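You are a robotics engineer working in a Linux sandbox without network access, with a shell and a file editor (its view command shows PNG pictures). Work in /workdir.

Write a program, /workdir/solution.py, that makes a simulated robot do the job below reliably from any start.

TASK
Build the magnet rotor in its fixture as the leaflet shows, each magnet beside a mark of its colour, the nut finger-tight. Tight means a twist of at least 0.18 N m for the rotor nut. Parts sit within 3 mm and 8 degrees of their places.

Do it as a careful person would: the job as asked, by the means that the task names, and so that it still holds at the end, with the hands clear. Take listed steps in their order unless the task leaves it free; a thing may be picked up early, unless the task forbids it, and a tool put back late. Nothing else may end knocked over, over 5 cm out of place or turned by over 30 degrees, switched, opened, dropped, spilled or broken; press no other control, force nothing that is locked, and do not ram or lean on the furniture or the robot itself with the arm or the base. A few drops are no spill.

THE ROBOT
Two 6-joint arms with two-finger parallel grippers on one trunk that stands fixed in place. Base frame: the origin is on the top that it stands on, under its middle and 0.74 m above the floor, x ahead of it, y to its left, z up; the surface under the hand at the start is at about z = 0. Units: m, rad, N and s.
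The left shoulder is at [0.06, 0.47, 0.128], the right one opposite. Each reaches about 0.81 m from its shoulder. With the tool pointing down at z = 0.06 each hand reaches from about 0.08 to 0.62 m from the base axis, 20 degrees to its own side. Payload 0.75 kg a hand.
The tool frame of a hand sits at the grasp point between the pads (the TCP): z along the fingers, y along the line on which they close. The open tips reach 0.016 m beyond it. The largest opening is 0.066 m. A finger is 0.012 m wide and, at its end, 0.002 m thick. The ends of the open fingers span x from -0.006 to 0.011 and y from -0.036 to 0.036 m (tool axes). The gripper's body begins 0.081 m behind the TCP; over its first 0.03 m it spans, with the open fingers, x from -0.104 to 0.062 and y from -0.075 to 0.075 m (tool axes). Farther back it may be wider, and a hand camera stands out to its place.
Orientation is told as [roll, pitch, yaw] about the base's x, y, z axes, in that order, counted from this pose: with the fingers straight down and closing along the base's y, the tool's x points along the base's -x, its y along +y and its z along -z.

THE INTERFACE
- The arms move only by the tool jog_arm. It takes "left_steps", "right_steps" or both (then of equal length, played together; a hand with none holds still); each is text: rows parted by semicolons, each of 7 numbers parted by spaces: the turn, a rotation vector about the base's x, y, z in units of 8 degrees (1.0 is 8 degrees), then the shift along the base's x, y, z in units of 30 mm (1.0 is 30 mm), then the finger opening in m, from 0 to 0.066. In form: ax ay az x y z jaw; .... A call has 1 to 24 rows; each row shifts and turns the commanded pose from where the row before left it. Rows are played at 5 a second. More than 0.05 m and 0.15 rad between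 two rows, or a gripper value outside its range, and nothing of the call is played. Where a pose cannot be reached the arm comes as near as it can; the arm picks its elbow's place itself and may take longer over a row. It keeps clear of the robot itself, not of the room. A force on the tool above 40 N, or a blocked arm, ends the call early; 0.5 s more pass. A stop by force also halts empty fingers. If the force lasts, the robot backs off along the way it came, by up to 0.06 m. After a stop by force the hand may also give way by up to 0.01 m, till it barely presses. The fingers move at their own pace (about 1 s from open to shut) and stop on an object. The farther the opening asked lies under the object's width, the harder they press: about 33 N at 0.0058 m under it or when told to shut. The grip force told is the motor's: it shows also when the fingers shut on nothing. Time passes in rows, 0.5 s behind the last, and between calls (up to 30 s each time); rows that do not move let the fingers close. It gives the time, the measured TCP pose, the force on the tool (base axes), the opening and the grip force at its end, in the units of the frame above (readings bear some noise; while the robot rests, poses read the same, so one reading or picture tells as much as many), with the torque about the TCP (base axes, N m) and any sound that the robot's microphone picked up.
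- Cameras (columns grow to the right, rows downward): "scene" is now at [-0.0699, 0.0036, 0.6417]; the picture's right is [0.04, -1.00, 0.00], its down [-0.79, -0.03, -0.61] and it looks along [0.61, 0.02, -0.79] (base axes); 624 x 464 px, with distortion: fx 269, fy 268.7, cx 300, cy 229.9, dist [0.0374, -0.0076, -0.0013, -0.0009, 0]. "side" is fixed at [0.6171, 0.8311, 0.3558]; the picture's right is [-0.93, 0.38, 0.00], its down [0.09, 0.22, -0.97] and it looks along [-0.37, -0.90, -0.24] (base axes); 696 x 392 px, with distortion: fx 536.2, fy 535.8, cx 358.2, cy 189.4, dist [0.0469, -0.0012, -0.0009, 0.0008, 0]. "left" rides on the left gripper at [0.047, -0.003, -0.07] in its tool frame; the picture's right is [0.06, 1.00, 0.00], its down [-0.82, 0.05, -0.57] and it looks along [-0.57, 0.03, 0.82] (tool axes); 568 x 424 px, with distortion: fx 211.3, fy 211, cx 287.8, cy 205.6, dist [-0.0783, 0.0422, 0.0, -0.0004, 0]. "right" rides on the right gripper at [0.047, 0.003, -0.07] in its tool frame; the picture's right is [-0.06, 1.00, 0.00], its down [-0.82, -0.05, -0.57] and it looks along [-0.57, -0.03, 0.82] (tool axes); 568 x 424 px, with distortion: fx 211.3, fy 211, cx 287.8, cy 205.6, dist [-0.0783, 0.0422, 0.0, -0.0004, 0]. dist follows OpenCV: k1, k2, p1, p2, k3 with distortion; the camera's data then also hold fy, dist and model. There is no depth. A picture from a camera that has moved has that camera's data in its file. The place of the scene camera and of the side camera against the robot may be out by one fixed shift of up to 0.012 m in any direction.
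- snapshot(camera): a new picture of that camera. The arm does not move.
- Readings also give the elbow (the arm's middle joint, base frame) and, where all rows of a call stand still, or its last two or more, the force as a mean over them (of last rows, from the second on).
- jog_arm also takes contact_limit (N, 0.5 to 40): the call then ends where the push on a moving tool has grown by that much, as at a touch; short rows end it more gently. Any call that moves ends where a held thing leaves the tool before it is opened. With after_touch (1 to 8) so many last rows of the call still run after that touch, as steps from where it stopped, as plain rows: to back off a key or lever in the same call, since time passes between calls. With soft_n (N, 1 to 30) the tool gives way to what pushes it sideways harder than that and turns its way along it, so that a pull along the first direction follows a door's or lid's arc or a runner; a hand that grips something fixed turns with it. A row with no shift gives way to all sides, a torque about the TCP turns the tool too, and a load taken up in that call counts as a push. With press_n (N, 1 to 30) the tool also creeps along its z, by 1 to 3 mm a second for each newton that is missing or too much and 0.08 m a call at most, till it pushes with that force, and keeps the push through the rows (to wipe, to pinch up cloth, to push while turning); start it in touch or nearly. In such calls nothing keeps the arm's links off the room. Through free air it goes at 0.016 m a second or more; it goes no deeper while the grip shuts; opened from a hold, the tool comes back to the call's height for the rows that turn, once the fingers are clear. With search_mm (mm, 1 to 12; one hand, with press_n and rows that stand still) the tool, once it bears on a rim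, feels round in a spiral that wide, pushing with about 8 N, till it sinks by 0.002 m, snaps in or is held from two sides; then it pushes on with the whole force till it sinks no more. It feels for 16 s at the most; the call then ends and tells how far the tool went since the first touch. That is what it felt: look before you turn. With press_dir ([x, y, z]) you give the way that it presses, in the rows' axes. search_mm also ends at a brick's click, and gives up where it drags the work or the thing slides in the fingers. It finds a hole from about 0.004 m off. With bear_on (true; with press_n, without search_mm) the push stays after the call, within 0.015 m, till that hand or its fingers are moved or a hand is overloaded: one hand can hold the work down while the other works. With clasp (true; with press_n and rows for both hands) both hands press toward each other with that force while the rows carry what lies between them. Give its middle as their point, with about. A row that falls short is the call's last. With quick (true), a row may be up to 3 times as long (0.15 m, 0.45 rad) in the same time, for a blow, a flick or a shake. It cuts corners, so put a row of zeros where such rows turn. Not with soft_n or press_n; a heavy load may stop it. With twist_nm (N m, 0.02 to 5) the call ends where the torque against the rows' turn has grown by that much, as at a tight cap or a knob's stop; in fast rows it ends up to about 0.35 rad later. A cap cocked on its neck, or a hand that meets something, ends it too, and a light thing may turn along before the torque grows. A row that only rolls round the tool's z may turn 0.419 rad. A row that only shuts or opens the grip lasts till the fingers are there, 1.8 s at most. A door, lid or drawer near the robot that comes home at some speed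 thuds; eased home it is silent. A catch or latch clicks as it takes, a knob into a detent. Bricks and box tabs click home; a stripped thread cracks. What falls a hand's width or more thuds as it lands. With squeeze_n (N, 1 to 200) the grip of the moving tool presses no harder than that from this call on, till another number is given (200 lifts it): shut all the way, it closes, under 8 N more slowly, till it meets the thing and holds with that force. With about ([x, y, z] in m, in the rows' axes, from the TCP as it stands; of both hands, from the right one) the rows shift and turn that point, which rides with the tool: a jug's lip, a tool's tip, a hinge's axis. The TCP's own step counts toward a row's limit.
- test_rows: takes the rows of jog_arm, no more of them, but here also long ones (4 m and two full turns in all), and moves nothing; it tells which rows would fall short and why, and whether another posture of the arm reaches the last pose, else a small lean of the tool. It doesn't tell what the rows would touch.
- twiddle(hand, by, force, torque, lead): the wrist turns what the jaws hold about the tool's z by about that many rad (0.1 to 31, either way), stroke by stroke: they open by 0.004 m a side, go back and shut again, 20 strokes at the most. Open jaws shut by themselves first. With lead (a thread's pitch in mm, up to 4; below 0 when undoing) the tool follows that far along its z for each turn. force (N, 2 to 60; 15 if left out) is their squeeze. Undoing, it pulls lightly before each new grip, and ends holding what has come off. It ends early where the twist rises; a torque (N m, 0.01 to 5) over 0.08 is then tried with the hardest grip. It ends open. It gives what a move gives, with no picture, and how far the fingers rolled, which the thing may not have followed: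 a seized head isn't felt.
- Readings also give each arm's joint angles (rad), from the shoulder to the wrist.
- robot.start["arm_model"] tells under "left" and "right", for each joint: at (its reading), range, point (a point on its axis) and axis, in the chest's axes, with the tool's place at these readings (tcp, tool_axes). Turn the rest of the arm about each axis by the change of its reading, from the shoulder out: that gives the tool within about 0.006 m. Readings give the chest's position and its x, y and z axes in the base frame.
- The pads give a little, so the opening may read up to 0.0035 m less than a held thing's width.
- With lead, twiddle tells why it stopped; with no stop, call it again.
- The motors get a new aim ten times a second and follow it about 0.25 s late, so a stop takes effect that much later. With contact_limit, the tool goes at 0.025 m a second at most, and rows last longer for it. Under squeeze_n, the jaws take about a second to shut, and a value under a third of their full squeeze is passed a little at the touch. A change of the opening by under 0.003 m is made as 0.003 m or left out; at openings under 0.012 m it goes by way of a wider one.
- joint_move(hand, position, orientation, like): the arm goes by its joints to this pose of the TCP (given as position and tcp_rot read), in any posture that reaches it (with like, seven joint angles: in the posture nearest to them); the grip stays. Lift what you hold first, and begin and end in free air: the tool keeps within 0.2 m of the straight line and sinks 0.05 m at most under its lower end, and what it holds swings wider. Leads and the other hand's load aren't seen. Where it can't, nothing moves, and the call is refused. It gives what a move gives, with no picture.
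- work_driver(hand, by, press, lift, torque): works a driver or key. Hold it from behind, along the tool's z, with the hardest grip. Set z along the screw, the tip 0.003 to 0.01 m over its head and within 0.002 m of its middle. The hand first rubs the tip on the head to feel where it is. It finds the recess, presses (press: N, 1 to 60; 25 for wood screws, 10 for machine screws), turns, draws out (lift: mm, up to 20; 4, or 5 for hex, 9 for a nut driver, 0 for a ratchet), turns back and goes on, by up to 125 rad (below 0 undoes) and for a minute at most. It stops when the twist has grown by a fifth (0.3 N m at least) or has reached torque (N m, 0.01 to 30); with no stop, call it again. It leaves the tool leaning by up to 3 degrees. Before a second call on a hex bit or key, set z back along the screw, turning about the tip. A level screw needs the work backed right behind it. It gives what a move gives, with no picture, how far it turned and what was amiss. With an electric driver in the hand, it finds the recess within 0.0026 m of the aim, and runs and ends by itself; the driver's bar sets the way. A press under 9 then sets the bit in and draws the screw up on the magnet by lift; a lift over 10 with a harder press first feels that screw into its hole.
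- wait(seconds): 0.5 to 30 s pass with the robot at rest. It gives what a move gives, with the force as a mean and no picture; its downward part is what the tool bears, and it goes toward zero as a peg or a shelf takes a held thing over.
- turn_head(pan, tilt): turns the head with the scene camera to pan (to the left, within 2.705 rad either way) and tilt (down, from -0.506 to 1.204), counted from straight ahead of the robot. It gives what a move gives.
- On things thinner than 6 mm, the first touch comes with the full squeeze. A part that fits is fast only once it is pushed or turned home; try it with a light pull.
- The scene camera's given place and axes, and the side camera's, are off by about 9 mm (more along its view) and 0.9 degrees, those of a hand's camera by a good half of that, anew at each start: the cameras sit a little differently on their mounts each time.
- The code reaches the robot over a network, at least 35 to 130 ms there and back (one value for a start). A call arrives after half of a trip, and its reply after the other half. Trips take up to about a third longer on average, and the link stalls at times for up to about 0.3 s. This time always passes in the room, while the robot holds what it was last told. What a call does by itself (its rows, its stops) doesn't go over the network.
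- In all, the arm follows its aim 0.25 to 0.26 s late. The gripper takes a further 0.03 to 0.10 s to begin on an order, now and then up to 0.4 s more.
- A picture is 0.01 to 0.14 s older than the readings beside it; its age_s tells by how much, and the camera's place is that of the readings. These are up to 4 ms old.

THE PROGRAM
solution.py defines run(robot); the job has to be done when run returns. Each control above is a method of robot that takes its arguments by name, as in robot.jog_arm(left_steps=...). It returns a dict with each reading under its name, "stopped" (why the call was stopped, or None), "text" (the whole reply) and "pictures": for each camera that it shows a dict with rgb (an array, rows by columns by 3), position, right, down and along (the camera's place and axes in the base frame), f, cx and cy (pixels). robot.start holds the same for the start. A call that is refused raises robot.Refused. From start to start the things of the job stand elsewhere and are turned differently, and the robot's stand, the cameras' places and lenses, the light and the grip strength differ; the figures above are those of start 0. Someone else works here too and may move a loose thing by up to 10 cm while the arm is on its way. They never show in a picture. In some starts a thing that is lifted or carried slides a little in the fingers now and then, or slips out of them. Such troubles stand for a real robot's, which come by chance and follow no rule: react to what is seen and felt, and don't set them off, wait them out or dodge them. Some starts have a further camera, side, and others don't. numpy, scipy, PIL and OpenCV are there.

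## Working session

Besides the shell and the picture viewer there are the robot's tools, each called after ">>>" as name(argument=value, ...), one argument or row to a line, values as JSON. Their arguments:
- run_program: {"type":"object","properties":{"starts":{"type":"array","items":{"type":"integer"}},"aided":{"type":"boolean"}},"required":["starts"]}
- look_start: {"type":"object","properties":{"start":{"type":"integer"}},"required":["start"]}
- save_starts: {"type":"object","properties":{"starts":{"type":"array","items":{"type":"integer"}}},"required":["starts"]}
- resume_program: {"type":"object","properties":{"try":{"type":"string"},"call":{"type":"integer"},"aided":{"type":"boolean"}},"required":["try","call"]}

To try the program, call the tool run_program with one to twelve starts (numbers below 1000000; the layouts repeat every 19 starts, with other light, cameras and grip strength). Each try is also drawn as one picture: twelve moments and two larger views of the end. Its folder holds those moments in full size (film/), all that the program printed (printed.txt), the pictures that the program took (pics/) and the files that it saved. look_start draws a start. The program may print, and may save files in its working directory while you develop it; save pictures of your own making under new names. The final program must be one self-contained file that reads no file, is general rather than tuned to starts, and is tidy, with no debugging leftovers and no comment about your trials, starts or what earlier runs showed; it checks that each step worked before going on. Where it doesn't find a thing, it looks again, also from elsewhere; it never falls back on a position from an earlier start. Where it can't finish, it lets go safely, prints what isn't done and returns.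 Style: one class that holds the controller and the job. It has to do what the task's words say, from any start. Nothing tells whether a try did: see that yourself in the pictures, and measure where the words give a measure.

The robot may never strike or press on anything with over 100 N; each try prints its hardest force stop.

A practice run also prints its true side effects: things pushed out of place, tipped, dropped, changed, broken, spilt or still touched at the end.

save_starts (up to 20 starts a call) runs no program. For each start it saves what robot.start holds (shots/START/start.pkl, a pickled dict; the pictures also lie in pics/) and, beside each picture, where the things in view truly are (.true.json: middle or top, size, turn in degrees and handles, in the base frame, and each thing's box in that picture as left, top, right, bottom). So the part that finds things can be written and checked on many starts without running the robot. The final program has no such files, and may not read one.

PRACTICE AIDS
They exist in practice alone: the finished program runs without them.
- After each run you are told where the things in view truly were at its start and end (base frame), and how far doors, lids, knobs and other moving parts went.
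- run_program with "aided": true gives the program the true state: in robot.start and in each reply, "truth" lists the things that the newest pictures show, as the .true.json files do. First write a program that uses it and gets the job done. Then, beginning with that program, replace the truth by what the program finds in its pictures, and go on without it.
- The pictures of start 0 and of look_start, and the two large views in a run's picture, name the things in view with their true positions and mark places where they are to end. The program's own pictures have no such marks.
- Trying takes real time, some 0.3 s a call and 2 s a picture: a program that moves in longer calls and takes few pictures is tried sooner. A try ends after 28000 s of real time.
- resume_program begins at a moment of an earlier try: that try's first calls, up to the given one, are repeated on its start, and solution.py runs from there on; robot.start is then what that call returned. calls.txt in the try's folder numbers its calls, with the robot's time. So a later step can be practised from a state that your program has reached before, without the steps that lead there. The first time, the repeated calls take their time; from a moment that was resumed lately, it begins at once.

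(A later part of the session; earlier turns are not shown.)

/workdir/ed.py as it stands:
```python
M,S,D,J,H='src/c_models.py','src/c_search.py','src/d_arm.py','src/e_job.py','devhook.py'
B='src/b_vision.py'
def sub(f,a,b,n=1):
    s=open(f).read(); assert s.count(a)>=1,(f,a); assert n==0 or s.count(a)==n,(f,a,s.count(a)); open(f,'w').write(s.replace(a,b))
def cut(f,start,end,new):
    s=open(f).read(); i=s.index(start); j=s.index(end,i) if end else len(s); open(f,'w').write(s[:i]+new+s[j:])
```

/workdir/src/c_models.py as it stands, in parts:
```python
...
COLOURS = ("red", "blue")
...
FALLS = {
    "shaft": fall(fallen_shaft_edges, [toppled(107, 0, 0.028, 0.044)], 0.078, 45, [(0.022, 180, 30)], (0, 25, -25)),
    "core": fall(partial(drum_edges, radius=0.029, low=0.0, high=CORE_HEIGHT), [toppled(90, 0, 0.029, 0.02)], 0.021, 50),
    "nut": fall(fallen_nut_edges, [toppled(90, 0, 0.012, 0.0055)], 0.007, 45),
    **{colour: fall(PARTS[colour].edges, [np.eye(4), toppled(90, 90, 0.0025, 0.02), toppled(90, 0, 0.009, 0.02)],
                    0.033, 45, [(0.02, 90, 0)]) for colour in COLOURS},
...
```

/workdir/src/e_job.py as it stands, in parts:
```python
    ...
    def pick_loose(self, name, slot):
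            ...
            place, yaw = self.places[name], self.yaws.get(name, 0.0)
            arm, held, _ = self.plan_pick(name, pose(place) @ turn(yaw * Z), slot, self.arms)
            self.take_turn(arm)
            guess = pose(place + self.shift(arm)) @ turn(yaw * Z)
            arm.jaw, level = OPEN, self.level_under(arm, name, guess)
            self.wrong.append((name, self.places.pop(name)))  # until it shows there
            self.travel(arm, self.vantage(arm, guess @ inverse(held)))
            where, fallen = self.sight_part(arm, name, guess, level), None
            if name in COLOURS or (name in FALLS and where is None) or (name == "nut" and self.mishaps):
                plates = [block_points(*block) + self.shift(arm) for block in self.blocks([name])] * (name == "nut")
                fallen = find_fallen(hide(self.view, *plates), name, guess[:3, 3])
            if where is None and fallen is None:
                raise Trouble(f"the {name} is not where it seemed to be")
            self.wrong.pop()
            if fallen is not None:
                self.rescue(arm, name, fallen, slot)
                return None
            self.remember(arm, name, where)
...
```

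```bash
cd /workdir && cat -n src/c_models.py | sed -n 1,250p
```

```text
     1	# ---------------------------------------------------------------- the things of the job
     2	# Each has its origin in the middle of its foot. Keys and keyways point along -x.
     3	
     4	PLATE_TOP, BOSS_TOP, COLLAR_TOP, SHAFT_TOP = 0.010, 0.038, 0.047, 0.120
     5	CORE_HEIGHT, RING_HEIGHT, NUT_HEIGHT = 0.040, 0.009, 0.011
     6	MAGNET = np.array([0.018, 0.005, 0.040])
     7	LEAFLET_LEAN = 29 * DEG
     8	SLOT_RADIUS, TRAY_TOP, POCKET, STAND_TOP, TIPS = 0.021, 0.006, 0.016, 0.045, 0.0157
     9	
    10	
    11	def plate_edges(eye, half_x, half_y, rim):
    12	    sides = []
    13	    for k, (out, along) in enumerate([(half_x, half_y), (half_y, half_x)] * 2):
    14	        height = 0.001 if eye @ bearing(k * np.pi / 2) > out else rim
    15	        side = line((out, -along, height), (out, along, height), 18, TO_TABLE, 0.08)
    16	        sides.append(moved(turn(k * np.pi / 2 * Z), side))
    17	    return np.vstack(sides)
    18	
    19	
    20	def base_edges(eye):
    21	    return np.vstack([plate_edges(eye, 0.05, 0.06, 0.0086),
    22	                      oblong(-0.0429, -0.033, 0.0279, PLATE_TOP, (3, 16), FROM_YELLOW)])
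    23	
    24	
    25	def fixture_edges(eye):
    26	    top = BOSS_TOP - 0.0003
    27	    flat = line((0.022, -0.0125, top), (0.022, 0.0125, top), 8, TO_DARK)
    28	    return np.vstack([base_edges(eye), arc(0.00713, top, 16, TO_BRIGHT, -2.4, 2.4),
    29	                      oblong(-0.0217, -0.0118, 0.0017, top, (4, 1), FROM_YELLOW, 0.25)]
    30	                     + [moved(turn(k * np.pi / 3 * Z), flat) for k in range(6)])
    31	
    32	
    33	def rim_edges(eye, radius, height, step=FROM_BRASS):
    34	    """The upper rim of a brass disc, but for the stretch where its side shows."""
    35	    skip = np.arccos(min(radius / max(norm(eye[:2]), 1e-6), 1.0))
    36	    return arc(radius, height, 44, step, heading(eye) + skip, heading(eye) + 2 * np.pi - skip)
    37	
    38	
    39	def pilot_edges(eye):
    40	    near = heading(eye)
    41	    return np.vstack([arc(0.00454, SHAFT_TOP, 14, ANY), arc(0.00605, 0.1185, 8, ANY, near - 1.2, near + 1.2),
    42	                      flanks(eye, 0.00605, 0.110, 0.118, 4, ANY)])
    43	
    44	
    45	def shaft_edges(eye):
    46	    near, rim = heading(eye), rim_edges(eye, 0.028, COLLAR_TOP)
    47	    return np.vstack([rim[rim[:, :3] @ bearing(near) > -0.026], pilot_edges(eye),
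    48	                      arc(0.0278, COLLAR_TOP, 8, ANY, near - 0.7, near + 0.7),
    49	                      flanks(eye, 0.00705, 0.096, 0.107, 5, ANY)])
    50	
    51	
    52	def held_shaft_edges(eye):
    53	    """From close by the ends of the thread show as well, between a body and a pilot that mirror what is near."""
    54	    near = heading(eye)
    55	    return np.vstack([shaft_edges(eye), arc(0.007, 0.1102, 10, (1.0, -0.9, 0.0), near - 0.5, near + 0.5),
    56	                      arc(0.007, 0.0918, 6, (0.3, 0.3, -0.8), near - 0.45, near + 0.45)])
    57	
    58	
    59	def key_turn(sightings):
    60	    """The turn of the shaft at which pictures show the dark end of its key, and whether they do show it.
    61	
    62	    If not, the turn is that of the side which they face least."""
    63	    angles = np.arange(0, 360, 2) * DEG
    64	    heights = np.array([[79.5, 81, 82.5], [71.5, 73, 74.5], [86.5, 87.5, 88.5]]) * MM
    65	    points = -0.008 * np.c_[np.cos(angles), np.sin(angles), 0 * angles] + heights[..., None, None] * Z
    66	    darkness, facing, nearness = np.zeros((3, len(angles)))
    67	    for view, shaft in sightings:
    68	        aside = wrap(angles - heading(-apply(inverse(shaft), view.pose[:3, 3])))
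    69	        end, below, above = np.log(sample(view.image, project(view, apply(shaft, points)))[..., 0] + 10).mean(1)
    70	        weight = np.maximum(1 - np.abs(aside) / (55 * DEG), 0)
    71	        darkness += weight * (0.4 * below + 0.6 * above - end)
    72	        facing += weight
    73	        nearness += np.cos(aside)
    74	    darkness = darkness / (facing + 0.15)
    75	    darkness = sum(np.roll(darkness, step) * (9 - abs(step)) for step in range(-8, 9)) / 81
    76	    best = darkness.argmax()
    77	    shown = darkness[best] > 0.13 and facing[best] > 0.35
    78	    return angles[best if shown else nearness.argmin()], shown
    79	
    80	
    81	def slot_colour(slot):
    82	    return "red" if slot % 2 else "blue"
    83	
    84	
    85	def core_rims(eye):
    86	    return np.vstack([arc(0.029, CORE_HEIGHT, 48, ANY), arc(0.0083, CORE_HEIGHT, 16, TO_BRIGHT),
    87	                      arc(0.0186, CORE_HEIGHT, 24, TO_DARK), arc(0.0243, CORE_HEIGHT, 24, TO_BRIGHT)])
    88	
    89	
    90	def core_edges(eye, filled=()):
    91	    parts = [arc(0.029, CORE_HEIGHT, 48, ANY), arc(0.00815, CORE_HEIGHT, 16, TO_BRIGHT, -2.4, 2.4)]
    92	    for slot in range(6):
    93	        mark = oblong(0.0126, 0.0169, 0.0046, CORE_HEIGHT, (2, 3), FROM_COLOUR[slot_colour(slot)], 0.25)
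    94	        mouth = oblong(0.0182, 0.0238, 0.0093, CORE_HEIGHT, (3, 7), TO_BRIGHT)
    95	        parts.append(moved(turn(slot * np.pi / 3 * Z), mark if slot in filled else np.vstack([mark, mouth])))
    96	    return np.vstack(parts)
    97	
    98	
    99	def keyway_edges(eye):
   100	    return np.vstack([line((-0.0082, y, CORE_HEIGHT), (-0.0109, y, CORE_HEIGHT), 4, TO_BRIGHT if y > 0 else TO_DARK)
   101	                      for y in (0.0027, -0.0027)]
   102	                     + [line((-0.0109, 0.0027, CORE_HEIGHT), (-0.0109, -0.0027, CORE_HEIGHT), 6, TO_BRIGHT),
   103	                        arc(0.00815, CORE_HEIGHT, 6, TO_DARK, np.pi - 0.25, np.pi + 0.25)])
   104	
   105	
   106	def ring_edges(eye, step=FROM_BRASS):
   107	    near = heading(eye)
   108	    return np.vstack([rim_edges(eye, 0.028, RING_HEIGHT, step), arc(0.0084, RING_HEIGHT, 16, ANY),
   109	                      arc(0.0278, RING_HEIGHT, 8, ANY, near - 0.7, near + 0.7)])
   110	
   111	
   112	def nut_edges(eye):
   113	    far = heading(-eye)
   114	    return np.vstack([arc(0.01144, NUT_HEIGHT, 36, ANY), arc(0.00844, NUT_HEIGHT, 12, ANY, far - 1.9, far + 1.9),
   115	                      arc(0.00703, 0.0095, 24, ANY), arc(0.00703, 0.0016, 8, ANY, far - 0.8, far + 0.8)])
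   116	
   117	
   118	def fallen_nut_edges(eye):
   119	    """The flats that face the eye. Where the nut stands on one, the opposite one, at -x, shows bright."""
   120	    corners = MM * np.array([(-12, y, z) for y, z in ((-6.9, 1.6), (0, 0.4), (6.9, 1.6), (6.9, 9.4), (0, 10.6), (-6.9, 9.4))])
   121	    edges = [moved(turn(k * np.pi / 3 * Z), line(corners[i], corners[i - 1], 3 if k else 5, ANY if k else TO_DARK, 0.2))
   122	             for k, i in product(range(6), range(6)) if eye @ bearing(k * np.pi / 3) < -0.012]
   123	    return np.vstack(edges + [arc(0.008, NUT_HEIGHT * (eye[2] > 0), 12, ANY)] * (not 0 < eye[2] < NUT_HEIGHT))
   124	
   125	
   126	def hexagon_turn(view, nut):
   127	    """The least turn that puts the nut's corners, which show grey beside its top, on its x axis."""
   128	    rings = np.array([arc(radius, 0.0104, 72, ANY)[:, :3] for radius in (0.0124, 0.0128)])
   129	    pixels = project(view, apply(nut, rings))
   130	    red, green, blue = np.moveaxis(np.log(sample(view.image, pixels) + 10), -1, 0)
   131	    grey, seen = red + blue - 2 * green + 0.15 * green, in_sight(view, pixels)
   132	    return np.angle(np.sum(seen * (grey - np.median(grey)) * np.exp(6j * np.arctan2(rings[..., 1], rings[..., 0])))) / 6
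   133	
   134	
   135	def magnet_edges(eye, colour, covered=0.0):
   136	    """The outline of a magnet with rounded edges, above the height to which a pocket covers it."""
   137	    rounding, middle = 0.0007, MAGNET * Z / 2
   138	    inner, sides = MAGNET / 2 - rounding, [np.zeros((0, 9))]
   139	    for along, size in zip(np.eye(3), MAGNET):
   140	        for signs in ((1, 1), (1, -1), (-1, 1), (-1, -1)):
   141	            quadrant = signs[0] * np.roll(along, 1) + signs[1] * np.roll(along, 2)
   142	            for way in (along, -along):
   143	                normal = np.cross(way, eye - middle - quadrant * inner)
   144	                if (normal * quadrant >= 0).all():
   145	                    spot = middle + quadrant * inner + rounding * normal / norm(normal)
   146	                    sides.append(line(spot - way * inner, spot + way * inner, 5 + int(size / 0.004),
   147	                                      FROM_COLOUR[colour], 0.08))
   148	    edges = np.vstack(sides)
   149	    return edges[edges[:, 2] >= covered]
   150	
   151	
   152	def drum_edges(eye, radius, low, high, step=TO_TABLE):
   153	    """The outline of a cylinder, seen from any side."""
   154	    near, spread = heading(eye), np.arccos(min(radius / max(norm(eye[:2]), 1e-6), 1.0))
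   155	    edges = [flanks(eye, radius, low, high, int((high - low) / 0.003), step)] * bool(spread)
   156	    for height, outward in ((low, -1), (high, 1)):
   157	        side = np.sign(eye[2] - height)
   158	        first, last = (spread, 2 * np.pi - spread) if side == outward else (-spread, spread)
   159	        edges.append(arc(radius, height, int(radius * (last - first) / 0.003), side * np.array(step), near + first, near + last))
   160	    return np.vstack(edges)
   161	
   162	
   163	def fallen_shaft_edges(eye):
   164	    stem = np.vstack([drum_edges(eye, 0.007, 0, 0.028, ANY), drum_edges(eye, 0.006, 0.110, SHAFT_TOP, ANY),
   165	                      flanks(eye, 0.008, 0.03, 0.092, 18, ANY), flanks(eye, 0.007, 0.093, 0.109, 5, ANY)])
   166	    share = (0.044 - stem[:, 2:3]) / (eye[2] - stem[:, 2:3])
   167	    covered = (np.abs(share[:, 0] - 0.5) < 0.5) & (norm(stem[:, :2] + share * (eye[:2] - stem[:, :2])) < 0.03)
   168	    return np.vstack([drum_edges(eye, 0.028, 0.041, COLLAR_TOP, (-0.6, 0.1, 0.6)), stem[~covered]])
   169	
   170	
   171	def tint(rgb, colour):
   172	    """How strongly pixels have a magnet's colour: above 0.3 on magnets, below 0.2 on all else but the marks."""
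   173	    red, green, blue = np.moveaxis(np.log(rgb + 10), -1, 0)
   174	    glaring = rgb[..., 2] > 245
   175	    return red - np.maximum(green, blue) if colour == "red" else blue - np.maximum(green * ~glaring, red)
   176	
   177	
   178	def slid_magnet(view, magnet, colour):
   179	    """Where a magnet has slid and swivelled to between the fingers, and how well the picture bears that out.
   180	
   181	    The hand's camera sees it edge on: its foot, then a bright side, then a dull top."""
   182	    eye = apply(inverse(magnet), view.pose[:3, 3])
   183	    near = np.sign(eye[0])
   184	
   185	    def angle(x, z):
   186	        return np.arctan2(near * (eye[0] - x), eye[2] - z)
   187	
   188	    def shows(step):
   189	        return np.tanh(3 * maximum_filter1d(step, 11))
   190	
   191	    x, z = (np.interp(np.arange(0, 3, 0.005), range(4), way) * MM
   192	            for way in (near * np.array([32, 9, 9, -28]), [0, 0, 40, 40]))
   193	    steps = np.arange(angle(x[0], z[0]), angle(x[-1], z[-1]), 0.001)
   194	    x, z = (np.interp(steps, angle(x, z), way) for way in (x, z))
   195	    path = np.array([np.c_[x, np.full(len(x), y), z] for y in (-MM, 0, MM)])
   196	    rgb = sample(view.image, project(view, apply(magnet, path))).mean(0)
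   197	    strength, light = tint(rgb, colour), np.log(rgb.max(1) + 10)
   198	    no_side, no_top = np.cumsum(strength < np.array([[0.15], [-0.02]]), 1) / 20
   199	    gain, dimming = np.roll(strength, -6) - np.roll(strength, 6), np.roll(light, 6) - np.roll(light, -6)
   200	
   201	    shift, drop, tilt = np.meshgrid(np.arange(-5, 5.1, 0.5) * MM, np.arange(-9, 9.1, 0.5) * MM, np.arange(-30, 31) * DEG)
   202	    corners = [(shift + across * np.cos(tilt) + up * np.sin(tilt), 0.035 - drop + up * np.cos(tilt) - across * np.sin(tilt))
   203	               for across, up in MM * np.array([(8.7 * near, -34.7), (8.7 * near, 4.7), (-8.7 * near, 4.7)])]
   204	    foot, crease, end = (np.clip((angle(*corner) - steps[0]) * 1000, 9, len(steps) - 9).astype(int) for corner in corners)
   205	    foot = np.minimum(foot, crease)
   206	    scores = (shows(gain)[foot - 7] + shows(dimming)[crease + 6] + shows(-gain)[end - 4]
   207	              - np.abs(no_side[crease - 4] - no_side[foot + 4]) - np.abs(no_top[end - 8] - no_top[crease]))
   208	    change = norm(np.stack([shift / 0.002, drop / 0.005, tilt / 0.3], -1))
   209	    best = np.unravel_index((scores - 0.25 * change).argmax(), scores.shape)
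   210	    return magnet @ pose([shift[best], 0, 0.035 - drop[best]]) @ turn(tilt[best] * Y) @ pose(-0.035 * Z), scores[best] / 3
   211	
   212	
   213	def magnet_height(view, seat, colour):
   214	    """How far a magnet stands out of its slot, or None where the slot shows no such magnet."""
   215	    heights = np.arange(0, 0.05, 0.002)
   216	    ends = MM * np.array([[(end + x, y, 40) for x in (-1, 0, 1) for y in (-1, 0, 1)] for end in (-6, 6)])
   217	    rgb = sample(view.image, project(view, apply(seat, ends + heights[:, None, None, None] * Z)))
   218	    shown = tint(np.median(rgb, 2), colour).min(1) > 0.22
   219	    return heights[shown.argmin()] - 0.008 if shown[0] else None
   220	
   221	
   222	def shows_magnet(view, magnet, colour):
   223	    pixels = project(view, apply(magnet, MM * np.array([[(x, 0, z) for x in (-5, 0, 5) for z in (26, 31, 36)]])))
   224	    return np.median(tint(sample(view.image, pixels), colour)) > 0.22
   225	
   226	
   227	def coloured_area(view, magnet, colour):
   228	    """By how many pixels those of a magnet's colour outnumber the others within its outline."""
   229	    hull = cv2.convexHull(np.round(16 * project(view, apply(magnet, PARTS[colour].solids[0]))).astype(np.int32))
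   230	    inside = cv2.fillConvexPoly(np.zeros(view.image.shape[:2], np.uint8), hull, 1, shift=4)
   231	    return np.sign(tint(view.image[inside > 0], colour) - 0.15).sum()
   232	
   233	
   234	def shows_marks(view, core):
   235	    """Whether the face that is taken for the core's top bears the coloured marks."""
   236	    rgb = sample(view.image, project(view, apply(core, arc(0.0147, CORE_HEIGHT, 60, ANY)[None, :, :3])))
   237	    return np.mean(np.maximum(tint(rgb, "red"), tint(rgb, "blue")) > 0.15) > 0.15
   238	
   239	
   240	def slid_part(view, tool, held, name):
   241	    """Where a round part has slid and swivelled to between the fingers, and the quality of that fit."""
   242	    item, flat = PARTS[name], name in ("ring", "nut")
   243	    edges = {"ring": partial(ring_edges, step=ANY), "shaft": held_shaft_edges}.get(name, item.edges)
   244	    pinch = pose(apply(held, (item.tips + 0.005) * Z) * [1, 0, 1]) @ turn(np.arctan2(held[0, 2], held[2, 2]) * Y)
   245	    inside = pose(-(item.tips + 0.005) * Z) @ turn(heading((inverse(pinch) @ held)[:3, 0]) * Z)
   246	    doubt = [0.004, 0.0001, 0.004, 0.002 if flat else 0.005, 0.05, 0.05 if name == "core" else 0.002]
   247	
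   248	    def model(eye):
   249	        return moved(inside, edges(apply(inverse(inside), eye)))
   250	
```

```bash
cd /workdir && cat -n src/c_models.py | sed -n 250,495p; cat t66.py
```

```text
   250	
   251	    def rated(guess, reaches):
   252	        seen, quality = fit(view, model, guess, doubt, reaches)
   253	        askew, beside = (inverse(tool) @ seen)[1, 2:]
   254	        return seen @ inside, quality * (abs(beside) < 0.0025 and abs(askew) < 3 * DEG)
   255	
   256	    best = rated(tool @ pinch, (5, 3, 2, 1.5))
   257	    lead = best[1] + 0.05
   258	    drops = [0.0] if flat else np.arange(0, 0.033, 0.004)
   259	    slips = product(drops, np.radians([0, 3, -3, 7, -7, 11, -11, 15, -15, 20, -20, 26, -26]))
   260	    for drop, tilt in sorted(slips, key=lambda slip: slip[0] + 0.1 * abs(slip[1])) * int(best[1] < 0.78):
   261	        guess = tool @ pose((0.01 + drop) * Z) @ turn(tilt * Y) @ pose(-0.01 * Z) @ pinch
   262	        seen, quality = rated(slide(view, model, guess, 25), (8, 5, 3, 2, 1.5))
   263	        merit = quality - 0.2 * norm(seen[:3, 2] - (tool @ held)[:3, 2])
   264	        if merit > lead:
   265	            best, lead = (seen, quality), merit
   266	        if lead > 0.85:
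   267	            break
   268	    return best
   269	
   270	
   271	def fit_on_shaft(view, rotor, name):
   272	    """The pose of a round part at whatever height it sits on the rotor's axis, or None where it does not show."""
   273	    item, keyed = PARTS[name], name in ("shaft", "core")
   274	    if name != "shaft":
   275	        view = hide(view, apply(rotor, drum(0.006, 0.126, 0.13)))
   276	    doubt = [0.0005, 0.0005, 0.002] + ([0.025, 0.025, 0.04] if keyed else [0.01] * 3)
   277	    seen, quality = max((fit(view, item.edges, rotor @ pose(height * Z), doubt, (6,) * keyed + (3, 2, 1.5))
   278	                         for height in item.seat + np.arange(0, item.mouth + 0.002, 0.002)), key=lambda result: result[1])
   279	
   280	    def face(*radii):
   281	        points = np.array([arc(radius, item.height, 36, ANY)[:, :3] for radius in radii])
   282	        return sample(view.image, project(view, apply(seen, points)))
   283	
   284	    if name == "nut":
   285	        red, _, blue = np.log(face(0.01)[0].T + 10)
   286	        steel = np.percentile(red - blue, 75) < 0.19
   287	        return seen @ turn(hexagon_turn(view, seen) * Z) if quality > 0.36 and steel else None
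   288	    if name == "ring" and np.mean(tint(face(0.014, 0.018, 0.022), "blue") > 0.22) > 0.03:
   289	        return None
   290	    return seen if quality > (0.6 if name == "core" else 0.45) else None
   291	
   292	
   293	def tray_edges(eye):
   294	    return plate_edges(eye, 0.0475, 0.066, 0.005)
   295	
   296	
   297	def rotor_edges(eye, built, spared=()):
   298	    """The fixture and the round outlines of the parts that are built in, as far as these or others do not hide them."""
   299	    edges = fixture_edges(eye)
   300	    if "shaft" in built:
   301	        edges = np.vstack([edges, moved(pose(PLATE_TOP * Z), pilot_edges(eye))])
   302	    if "ring" in built:
   303	        edges = np.vstack([edges, rim_edges(eye, 0.028, PARTS["ring"].seat + RING_HEIGHT)])
   304	    elif "core" in built:
   305	        edges = np.vstack([edges, arc(0.029, PARTS["core"].seat + CORE_HEIGHT, 48, ANY)])
   306	    for name in {*built, *spared} - set(COLOURS):
   307	        for solid in PARTS[name].solids:
   308	            for height in PARTS[name].seat + np.linspace(solid[0, 2], solid[-1, 2], 5):
   309	                share = (height - edges[:, 2:3]) / (eye[2] - edges[:, 2:3])
   310	                crossing = norm(edges[:, :2] + share * (eye[:2] - edges[:, :2]))
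   311	                edges = edges[(share[:, 0] < 0.03) | (crossing > norm(solid[0, :2]) + 0.001) | (edges[:, 2] > 0.104)]
   312	    return edges
   313	
   314	
   315	def finger_edges(opening):
   316	    """Outline of the finger ends, in the tool's frame, as the hand's camera sees it."""
   317	    sides = []
   318	    for side in (1, -1):
   319	        corners = MM * np.array([[12.8, 10.4, -5], [8.75, 1.5, 15.6], [8.75, -0.2, 15.6],
   320	                                 [-1.3, -0.2, 15.7], [-14.4, 3.5, -20]])
   321	        corners = (corners + opening / 2 * Y) * [1, side, 1]
   322	        for first, count in ((0, 14), (2, 8), (3, 14)):
   323	            sides.append(line(*corners[first:first + 2][::side], count, TO_BRIGHT))
   324	    return np.vstack(sides)
   325	
   326	
   327	def finger_solids(opening):
   328	    """Corner points of the two fingers, in the tool's frame."""
   329	    layers = [(-1.3, 8.8, 0, 2, 15.7), (-8, 12.5, 1.7, 10.4, -5), (-22, 18, 5, 22, -50)]
   330	    corners = MM * np.array([(x, y, z) for *xs, inner, outer, z in layers for x in xs for y in (inner, outer)])
   331	    return [(corners + opening / 2 * Y) * [1, side, 1] for side in (1, -1)]
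   332	
   333	
   334	def drum(radius, low, high):
   335	    return np.vstack([arc(radius, height, 16, ANY)[:, :3] for height in (low, high)])
   336	
   337	
   338	def slab(x0, x1, half, height):
   339	    xs, ys = np.linspace(x0, x1, 2 + int((x1 - x0) / 0.015)), np.linspace(-half, half, 2 + int(half / 0.0075))
   340	    return np.array([(x, y, height) for x in xs for y in ys])
   341	
   342	
   343	def block_points(x, y, half_x, half_y, rounding, top):
   344	    return np.vstack([drum(rounding, 0.0, top) + (x + i * half_x, y + j * half_y, 0) for i, j in product((-1, 1), (-1, 1))])
   345	
   346	
   347	def hand_points(opening):
   348	    """Points on the outside of a hand, in the tool's frame."""
   349	    fingers = [(15.7, -2, 9, 2), (5, -7, 11, 6), (-5, -12, 13, 11), (-28, -17, 17, 17), (-50, -22, 22, 22)]
   350	    body = [(-62, -30, 30, 80), (-62, 30, 68, 28), (-78, -110, -30, 34), (-111, -110, 68, 45), (-170, -55, 55, 50)]
   351	    return np.vstack([slab(x0 * MM, x1 * MM, opening / 2 + out * MM, z * MM) for z, x0, x1, out in fingers]
   352	                     + [slab(x0 * MM, x1 * MM, half * MM, z * MM) for z, x0, x1, half in body])
   353	
   354	
   355	def part(edges, solids, grips, turns, **sizes):
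   356	    """grips: the hand's yaws on it. turns: its yaws that fit the rotor. tips: where the finger ends hold it.
   357	    seat: height of its foot in the rotor. mouth, enough, stop: how far over the seat it starts to fit, may be
   358	    let go, and is let go at the latest. aim: how closely it must meet the mouth. doubts: how well a picture tells
   359	    its height and tilt."""
   360	    return SimpleNamespace(edges=edges, solids=solids, height=max(solid[:, 2].max() for solid in solids),
   361	                           radius=max(norm(solid[:, :2]).max() for solid in solids),
   362	                           grips=np.array(grips) * DEG, turns=np.array(turns) * DEG, **sizes)
   363	
   364	
   365	COLOURS = ("red", "blue")
   366	ALL_ROUND = range(-160, 181, 20)
   367	PARTS = {
   368	    "shaft": part(shaft_edges, [drum(0.028, 0.041, 0.048), drum(0.011, 0, SHAFT_TOP)],
   369	                  ALL_ROUND, [0], width=0.016, tips=0.070,
   370	                  seat=0.010, mouth=0.028, enough=0.006, stop=-0.002, aim=0.0006, doubts=(0.003, 0.3 * DEG)),
   371	    "core": part(core_edges, [drum(0.029, 0, CORE_HEIGHT)], ALL_ROUND, [0], width=0.058, tips=0.020,
   372	                 seat=0.058, mouth=0.072, enough=0.006, stop=-0.002, aim=0.0015, doubts=(0.0005, 0.2 * DEG)),
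   373	    "ring": part(ring_edges, [drum(0.028, 0, RING_HEIGHT)], ALL_ROUND, ALL_ROUND, width=0.056, tips=0.002,
   374	                 seat=0.098, mouth=0.032, enough=0.008, stop=-0.002, aim=0.0015, doubts=(0.003, 1.5 * DEG)),
   375	    "nut": part(nut_edges, [drum(0.014, 0, NUT_HEIGHT)], range(-165, 181, 15), ALL_ROUND, width=0.024, tips=0.002,
   376	                seat=0.107, mouth=0.023, enough=0.015, stop=0.008, aim=0.001, doubts=(0.005, 4 * DEG)),
   377	    **{colour: part(partial(magnet_edges, colour=colour),
   378	                    [np.array(list(product((-0.5, 0.5), (-0.5, 0.5), (0, 1)))) * MAGNET], [0, 180], [0, 180],
   379	                    width=0.005, tips=0.031, seat=0.058, mouth=0.040, enough=0.0285, stop=0.024,
   380	                    aim=0.0006, doubts=(0.01, 4 * DEG)) for colour in COLOURS},
   381	}
   382	HOME = 0.0052  # how far over its seat a picture may put a part that is home
   383	TIGHT = 0.28  # N m as read, which includes the wrist's own friction
   384	KEY_PLAY = 5 * DEG  # to either side, as the wrist reads it
   385	STEPS = ([("shaft", None), ("core", None)] + [(slot_colour(slot), slot) for slot in (1, 3, 5, 0, 2, 4)]
   386	         + [("ring", None), ("nut", None)])
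   387	
   388	
   389	def toppled(tilt, roll, height, middle):
   390	    """How a part may lie: with its top toward +x, and a point of its axis at some height over the origin."""
   391	    return pose(height * Z) @ turn(tilt * DEG * Y) @ turn(roll * DEG * Z) @ pose(-middle * Z)
   392	
   393	
   394	def fall(edges, rests, pinch, lean, others=(), rolls=(0,)):
   395	    """A part that can fall over: its outline, the ways it comes to rest, and the grips on it then.
   396	
   397	    A grip is a place on its axis, the hand's yaw and lean, and a roll about the axis. The first leans toward the
   398	    foot, so that the opposite lean stands the part up. The others only serve to move it."""
   399	    grips = [(pinch, 0, lean), (pinch, 0, 0), (pinch, 180, 0), *others]
   400	    return SimpleNamespace(edges=edges, rests=rests, lean=lean * DEG,
   401	                           grips=[(along, *np.radians([*angles, roll])) for (along, *angles), roll in product(grips, rolls)])
   402	
   403	
   404	FALLS = {
   405	    "shaft": fall(fallen_shaft_edges, [toppled(107, 0, 0.028, 0.044)], 0.078, 45, [(0.022, 180, 30)], (0, 25, -25)),
   406	    "core": fall(partial(drum_edges, radius=0.029, low=0.0, high=CORE_HEIGHT), [toppled(90, 0, 0.029, 0.02)], 0.021, 50),
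   407	    "nut": fall(fallen_nut_edges, [toppled(90, 0, 0.012, 0.0055)], 0.007, 45),
   408	    **{colour: fall(PARTS[colour].edges, [np.eye(4), toppled(90, 90, 0.0025, 0.02), toppled(90, 0, 0.009, 0.02)],
   409	                    0.033, 45, [(0.02, 90, 0)]) for colour in COLOURS},
   410	}
   411	
   412	
   413	def find_fallen(view, name, place):
   414	    """The pose of a part that lies near a place, or None where it stands or does not show."""
   415	    angles = np.radians(range(0, 360, 10) if name == "shaft" else range(0, 180, 15))
   416	    fits = [locate(view, FALLS[name].edges, pose(place) @ turn(angle * Z) @ rest, 45)
   417	            for rest, angle in product(FALLS[name].rests, angles)]
   418	    if name == "nut":
   419	        fits.append(locate(view, nut_edges, pose(place), 45))
   420	    if name in COLOURS:
   421	        fits = [(seen, coloured_area(view, seen, name)) for seen, quality in fits if quality > 0.6]
   422	    seen, quality = max(fits, key=lambda result: result[1], default=(None, 0.0))
   423	    return seen if quality > (0.48 if name == "shaft" else 0.6) and seen[2, 2] < 0.7 else None
   424	
   425	
   426	def refind_fallen(view, name, guess):
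   427	    """A lying part's pose and its quality. A small part shows its slope and its distance poorly, and is taken to
   428	    lie level, on the table or on a plate."""
   429	    seen, quality = locate(view, FALLS[name].edges, guess, 25)
   430	    if name not in ("shaft", "core"):
   431	        middle, up = pose(apply(seen, PARTS[name].height / 2 * Z)), max(*seen[:3, :2].T, *-seen[:3, :2].T, key=Z.dot)
   432	        level = middle @ swing(up, Z) @ inverse(middle) @ seen
   433	        seen = fit(view, FALLS[name].edges, level, [0.005] * 3 + [0.006] * 3, (3, 2, 1.5))[0]
   434	        ray, floor = (middle - view.pose)[:3, 3], lowest(name, seen)
   435	        seen = pose(ray * (np.clip(floor, -0.004, PLATE_TOP) - floor) / ray[2]) @ seen
   436	    return seen, quality
   437	
   438	
   439	def lowest(name, where):
   440	    return apply(where, np.vstack(PARTS[name].solids))[:, 2].min()
   441	
   442	
   443	def end_for_end(name, where):
   444	    return where @ pose(PARTS[name].height * Z) @ turn(np.pi * X)
   445	
   446	
   447	def fallen_grip(name, where, along, yaw, lean, roll):
   448	    """The pose in the hand of a lying part that is pinched somewhere along its axis, the fingers just off the table."""
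   449	    tool = tool_pose(apply(where, along * Z), heading(-where[:3, 2]) + yaw, lean) @ pose([-0.004, 0, -0.01])
   450	    lift = max(lowest(name, where) + 0.0005 - apply(tool, hand_points(0.0))[:, 2].min(), 0.0)
   451	    return inverse(pose(lift * Z) @ tool) @ where @ turn(roll * Z)
   452	
   453	
   454	def can_stand(held):
   455	    """Whether the hand comes from the top of the part that it holds, so that it can set that down upright."""
   456	    return held[2, 2] < -0.3
   457	
   458	
   459	def resting(name, held):
   460	    """How a held part is set down: upright if it can be, else lying, with the hand leaning as that needs."""
   461	    if can_stand(held):
   462	        return np.eye(4)
   463	    ways = {lean: tool_pose((0, 0, 0), 0.0, lean) @ held for lean in np.radians(range(-60, 61))}
   464	    lying = ways[min(ways, key=lambda lean: abs(ways[lean][2, 2] - FALLS[name].rests[-1][2, 2]) + 0.1 * abs(lean))]
   465	    return pose(-np.r_[apply(lying, PARTS[name].height / 2 * Z)[:2], lowest(name, lying)]) @ lying
   466	
   467	
   468	def grip_width(name, held):
   469	    return MAGNET[np.abs(held[1, :3]).argmax()] if name in COLOURS else PARTS[name].width
   470	
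   471	
   472	def tray_pockets(colour):
   473	    return [np.array([0.026 if colour == "blue" else -0.026, y, TRAY_TOP]) for y in (0.044, 0.0, -0.044)]
   474	
   475	
   476	def in_slot(slot):
   477	    """A magnet's pose in the core."""
   478	    return np.eye(4) if slot is None else turn(slot * np.pi / 3 * Z) @ pose(SLOT_RADIUS * X) @ turn(np.pi / 2 * Z)
   479	
   480	
   481	def approach_opening(width):
   482	    return min(width + 0.018, OPEN)
   483	
   484	
   485	def release_opening(width):
   486	    """Beside a magnet in the core there is little room for the fingers."""
   487	    return min(width + (0.006 if width < 0.01 else 0.018), OPEN)
   488	
   489	
   490	def grip_pose(item, yaw, lean):
   491	    """The tool's pose on a part, with the middle of the finger ends near the part's axis."""
   492	    return tool_pose((item.tips + 0.005 * abs(np.sin(lean))) * Z, yaw, lean) @ pose([-0.002, 0, -TIPS])
from dv import *
import sys,os
b=state('054_start122',37); b.places.pop('nut',None); V=views('054_start122')
for i in (292,303,304,305,306,307,308,309):
    t,v,fr=V[i]; arm=b.arms[i==303]
    pl=[block_points(*k)+b.shift(arm) for k in b.blocks(['nut'])]
    s=find_fallen(hide(v,*pl),'nut',np.array([.35,-.03,0])); print(i,None if s is None else (np.round(apply(s,.0055*Z)*1e3),np.round(s[:3,2],2)))
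bad=0;n=0;M=[]
for d in sorted(glob.glob('runs/05[3]_*')+glob.glob('runs/04[456]_*')):
    first=True
    for t,dd,fr in raw_views(d[5:]+'/'):
        if t=='nut_edges' and first:
            first=False; v=mkview(dd); n+=1; place=fr[0][:3,3]*[1,1,0]+[.006,-.005,0]
            a=max(locate(v,fallen_nut_edges,pose(place)@turn(a*Z)@FALLS['nut'].rests[0],45)[1] for a in np.radians(range(0,180,15))); f=locate(v,nut_edges,pose(place),45)[1]
            if a>.55 or a>f-.1: print(d,round(a,2),round(f,2))
        if t=='core_edges':
            v=mkview(dd); rgb=sample(v.image,project(v,apply(fr[0],arc(0.0147,CORE_HEIGHT,60,ANY)[None,:,:3])))
            M.append((np.mean(np.maximum(tint(rgb,'red'),tint(rgb,'blue'))>.15),d))
print(n,len(M),sorted(M)[:8],np.median([m[0] for m in M]))
for t,dd,fr in raw_views('054_start125'):
    if t=='core_edges':
        v=mkview(dd); rgb=sample(v.image,project(v,apply(fr[0],arc(0.0147,CORE_HEIGHT,60,ANY)[None,:,:3]))); print(np.mean(np.maximum(tint(rgb,'red'),tint(rgb,'blue'))>.15).round(2),end=' ')
```

```bash
cd /workdir && ls runs/054_start122; grep -n -E "=====|-----|Trouble" runs/054_start122/printed.txt | tail -60 | cut -c1-220; cat dv.py; cat d16.py; cat d15.py
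```

```text
calls.txt
film
film.png
log.txt
pics
printed.txt
solution.py
states.pkl
views.pk2
1:Trouble: test drop
2:Trouble: test drop
3:Trouble: test drop
4:Trouble: the fingers did not close on the red
5:Trouble: the fingers did not close on the red
6:Trouble: the fingers did not close on the red
7:Trouble: the fingers did not close on the red
8:Trouble: the red cannot be held so that it can be mounted
9:Trouble: the left arm was stopped: stopped in row 6 (left hand): the held thing left the tool; the commanded pose is now the measured one
10:Trouble: the fingers did not close on the red
11:Trouble: test drop
12:Trouble: the left arm was stopped: stopped in row 5 (left hand): the held thing left the tool; the commanded pose is now the measured one
13:Trouble: the fingers did not close on the blue
14:Trouble: the fingers did not close on the blue
15:Trouble: the fingers did not close on the blue
16:Trouble: the fingers did not close on the blue
17:Trouble: test drop
18:Trouble: the ring is no longer where it was
19:Trouble: test drop
20:Trouble: the nut is not where it seemed to be
21:Trouble: the nut is not where it seemed to be
22:Trouble: the nut is not where it seemed to be
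23:Trouble: the nut is not where it seemed to be
24:Trouble: the nut is not where it seemed to be
25:Trouble: the nut is not where it seemed to be
26:Trouble: the nut is not where it seemed to be
27:Trouble: the nut is not where it seemed to be
28:Trouble: the nut is not where it seemed to be
29:Trouble: the nut is not where it seemed to be
30:Trouble: the nut is not where it seemed to be
31:Trouble: the nut is not where it seemed to be
32:Trouble: the nut is no longer where it was
33:Trouble: the nut is not where it seemed to be
34:Trouble: the nut is not where it seemed to be
# dev helpers on top of the program's sources
import glob,pickle
exec(compile(''.join(open(_f).read() for _f in sorted(glob.glob('/workdir/src/[a-z]_*.py'))),'src','exec'))
np.set_printoptions(suppress=True,linewidth=200)
def load(run): return pickle.load(open(f'/workdir/runs/{run}/log.pkl','rb'))
def fmt(M): v=gap(np.eye(4),M); return f'{np.round(v[:3]*1e3,2)} {np.round(v[3:]/DEG,2)}'
def grid(ims,cols):
    h=max(i.shape[0] for i in ims);w=max(i.shape[1] for i in ims)
    ims=[cv2.copyMakeBorder(i,0,h-i.shape[0],0,w-i.shape[1],0) for i in ims]
    while len(ims)%cols: ims.append(ims[0]*0)
    return np.vstack([np.hstack(ims[i:i+cols]) for i in range(0,len(ims),cols)])
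def show(view,items,S=3,pad=8,size=None,txt=None):
    """items: list of (frame, model)"""
    im=cv2.resize(view.image[...,::-1].clip(0,255).astype(np.uint8),None,fx=S,fy=S,interpolation=cv2.INTER_CUBIC); U=[]
    for k,(fr,model) in enumerate(items):
        E=model(apply(inverse(fr),view.pose[:3,3])); u=project(view,apply(fr,E[:,:3])); ok=in_sight(view,u); U.append(u[ok] if ok.any() else u)
        for p in u[ok]: cv2.circle(im,tuple(np.round(((p+.5)*S-.5)*16).astype(int)),14,[(255,0,255),(255,255,0),(0,255,255)][k%3],-1,cv2.LINE_AA,4)
    if pad is not None:
        U=np.vstack(U); lo=(np.clip(U.min(0)-pad,0,400)*S).astype(int); hi=(np.maximum(U.max(0)+pad,lo/S+20)*S).astype(int); im=im[lo[1]:hi[1],lo[0]:hi[0]]
    if size: im=cv2.resize(im,None,fx=size/max(im.shape[:2]),fy=size/max(im.shape[:2]),interpolation=cv2.INTER_AREA)
    im=np.ascontiguousarray(im)
    if txt: cv2.putText(im,txt,(2,13),0,.45,(255,255,255),1)
    return im
def bundle(views,model,par,free,reaches=(3,2,1.5,1.5),doubt=None):
    """views: [view,frame]; model(par,eye)"""
    n0=len(free)
    for reach in reaches:
        obs=[]
        for v,fr in views:
            eye=apply(inverse(fr),v.pose[:3,3]); obs.append((eye,*trace(v,fr,model(par,eye),reach)))
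        def f(j,xp,xv):
            p=dict(par); p.update({k:par[k]+xp[i] for i,k in enumerate(free)}); eye,q,n,ok,_=obs[j]
            return ((project(views[j][0],apply(views[j][1]@twist(xv),model(p,eye)[ok,:3]))-q[ok])*n[ok]).sum(1)
        x=np.zeros(n0+6*len(views)); Js=[]
        for j in range(len(views)):
            r=f(j,x[:n0],np.zeros(6)); Js.append((r,np.array([(f(j,u[:n0]*1e-6,u[n0:]*1e-6)-r)/1e-6 for u in np.eye(n0+6)]).T,np.r_[np.arange(n0),n0+6*j+np.arange(6)]))
        for it in range(8):
            H=np.diag(np.r_[np.full(n0,1e3),np.tile(np.array(doubt if doubt is not None else [1]*6,float)**-2,len(views))]); g=H@x; R=[]
            for r,J,ix in Js:
                r=r+J@x[ix]; w=1/(1+(r/(reach/4))**2); H[np.ix_(ix,ix)]+=J.T@(J*w[:,None]); g[ix]+=J.T@(w*r); R.append(r)
            x-=np.linalg.solve(H,g)
        for i,k in enumerate(free): par[k]+=x[i]
        for j,v in enumerate(views): v[1]=v[1]@twist(x[n0+6*j:][:6])
    print('med',np.median(np.abs(np.concatenate(R))).round(3),{k:round(float(par[k])*1e3,2) for k in par})
def rectify(view,frame,half,res):
    g=[np.arange(-h,h+res/2,res) for h in half]; A,B=np.meshgrid(-g[0],-g[1],indexing='ij')
    return np.ascontiguousarray(sample(view.image,project(view,apply(frame,np.stack([A,B,0*A],-1))))[...,::-1].clip(0,255).astype(np.uint8))
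def plot(series,title='',size=(420,230)):
    w,h=size; im=np.full((h,w,3),255,np.uint8); S=[np.asarray(s,float) for s in series]
    lo=min(s.min() for s in S); hi=max(s.max() for s in S)+1e-9
    st=10**np.floor(np.log10((hi-lo)/2)); st*=[1,2,5][int((hi-lo)/st>6)+int((hi-lo)/st>12)]
    Yp=lambda v:(h-8-(v-lo)/(hi-lo)*(h-24))
    for g in np.arange(np.ceil(lo/st)*st,hi,st): cv2.line(im,(0,int(Yp(g))),(w,int(Yp(g))),(220,220,220)); cv2.putText(im,f'{g:.3g}',(0,int(Yp(g))),0,.35,(0,0,0))
    for s,c in zip(S,[(0,0,0),(0,0,255),(255,0,0),(0,160,0)]):
        p=np.c_[30+np.arange(len(s))*(w-34)/max(len(s)-1,1),Yp(s)].astype(np.int32); cv2.polylines(im,[p],False,c)
        for q in p: cv2.circle(im,tuple(q),2,c,-1)
    cv2.putText(im,title,(40,12),0,.45,(0,0,0)); return im
def raw_views(run):
    import os
    d=glob.glob(f'/workdir/runs/{run}'+'*'*(run[-1]!='/'))[0]
    if os.path.exists(d+'/views.pkl'): yield from pickle.load(open(d+'/views.pkl','rb'))
    elif os.path.exists(d+'/views.pk2'):
        with open(d+'/views.pk2','rb') as f:
            while f.peek(1): yield pickle.load(f)
def mkview(d):
    v=SimpleNamespace(**d); v.image=balanced(v.image); v.light=v.image**GAMMA; return v
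class Lazy(list):
    def __getitem__(s,i):
        t,d,fr=list.__getitem__(s,i); return t,mkview(d),fr
    def __iter__(s): return (s[i] for i in range(len(s)))
def views(run): return Lazy(raw_views(run))
def state(run,i):
    import zlib
    call,step,blob=pickle.load(open(f'/workdir/runs/{run}/states.pkl','rb'))[i]
    st,leaf=pickle.loads(zlib.decompress(blob)); b=RotorBuilder.__new__(RotorBuilder); vars(b).update(st); b.leaflet=leaf.astype(np.float32); return b
inject0=inject
def inject(b):
    inject0(b)
    rng=np.random.default_rng(int(abs(b.arms[0].read[0,3])*1e5)+SEED); todo=list(DROPS); tr=b.travel
    def tr2(arm,goal,*a):
        if arm.load in todo and arm.held[2,2]<-.8:
            name=arm.load; todo.remove(name); t=b.tool(arm)
            b.rise(arm,t[2,3]+max(goal[2,3]-t[2,3],0)*rng.uniform(.4,1)); t=b.tool(arm); f=rng.uniform(0,.5)*(t[2,3]>goal[2,3]-.03)
            v=rng.normal(size=3)*[1,1,0]; v*=rng.uniform(*TILT)*DEG/norm(v)
            try: b.glide(arm,pose(t[:3,3]+f*(goal-t)[:3,3]*[1,1,0])@turn(v)@pose(axes=t[:3,:3]))
            except Trouble: pass
            P('   DROP',name,np.round((b.tool(arm)@arm.held)[:3,3]*1e3)); b.grip(arm,OPEN); arm.load=None; b.robot.wait(seconds=1.5); b.park(arm); truth(b,'dropped',name)
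            raise Trouble('test drop')
        return tr(arm,goal,*a)
    b.travel=tr2
def truth(b,tag,name):
    T=b.robot.snapshot(camera='scene')['truth']; T=T['things'] if isinstance(T,dict) else T
    P('   TRUTH',tag,[(np.round(np.array(t['centre'])*1e3).astype(int).tolist(),t['yaw'],t['tilt']) for t in T if name in t['name'] and (t['centre'][2]<.07)])
def inject(b):
    lg=b.let_go
    def lg2(arm):
        name=arm.load; odd=name and arm.held[2,2]>-.8
        if odd: truth(b,'held; believed z '+str(np.round((b.tool(arm)@arm.held)[:3,2],3)),name)
        lg(arm)
        if odd: truth(b,'released',name)
    b.let_go=lg2
    adv=b.advance
    def adv2(name,slot):
        if len(b.mounted)>=globals().get('UPTO',99): return True
        return adv(name,slot)
    b.advance=adv2
```

```bash
cd /workdir && cat > /tmp/e.py <<'EOF'
from ed import *
sub(J,'''            if name in COLOURS or (name in FALLS and where is None) or (name == "nut" and self.mishaps):
''','''            if name in COLOURS or (name in FALLS and where is None and self.mishaps):
''')
EOF
cp /tmp/e.py e5.py && python e5.py && python lint.py; grep -n -E "=====|-----" runs/054_start122/log.txt | cut -c1-160 | tail -50
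```

```text
unused local smooth in slide
unused local corners in oblong
unused local flat in fixture_edges
unused local corners in fallen_nut_edges
unused local end in magnet_height
unused local corners in finger_solids
unused local ys in slab
unused local pivot in nudge
unused local sight in calibrate_camera
unused local view in survey
unused local aside in travel
unused local middle in plan_spot
unused local radius in plan_spot
unused globals ['magnet_edges', 'run']
unknown attrs set() unused {'__init__', 'build'}
64:===== shaft None [2]
67:===== core None [3]
80:===== core None [4]
98:===== core None [5]
101:===== red 1 [6]
116:===== red 1 [7]
126:===== red 1 [8]
137:===== red 1 [9]
148:===== red 1 [10]
158:===== red 1 [11]
239:===== red 1 [12]
250:===== red 1 [13]
260:===== red 1 [14]
310:===== red 1 [15]
313:===== red 3 [16]
344:----- red 3 [17]
348:===== red 5 [18]
381:----- red 5 [19]
384:===== blue 0 [20]
396:===== blue 0 [21]
431:===== blue 0 [22]
434:===== blue 2 [23]
474:----- blue 2 [24]
477:===== blue 4 [25]
505:===== blue 4 [26]
515:===== blue 4 [27]
526:===== blue 4 [28]
537:===== blue 4 [29]
548:===== blue 4 [30]
595:===== blue 4 [31]
598:===== ring None [32]
611:===== ring None [33]
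618:===== ring None [34]
636:===== ring None [35]
640:===== nut None [36]
653:===== nut None [37]
659:===== nut None [38]
664:===== nut None [39]
670:===== nut None [40]
675:===== nut None [41]
680:===== nut None [42]
685:===== nut None [43]
690:===== nut None [44]
695:===== nut None [45]
700:===== nut None [46]
705:===== nut None [47]
710:===== nut None [48]
715:===== nut None [49]
724:===== nut None [50]
733:===== nut None [51]
```

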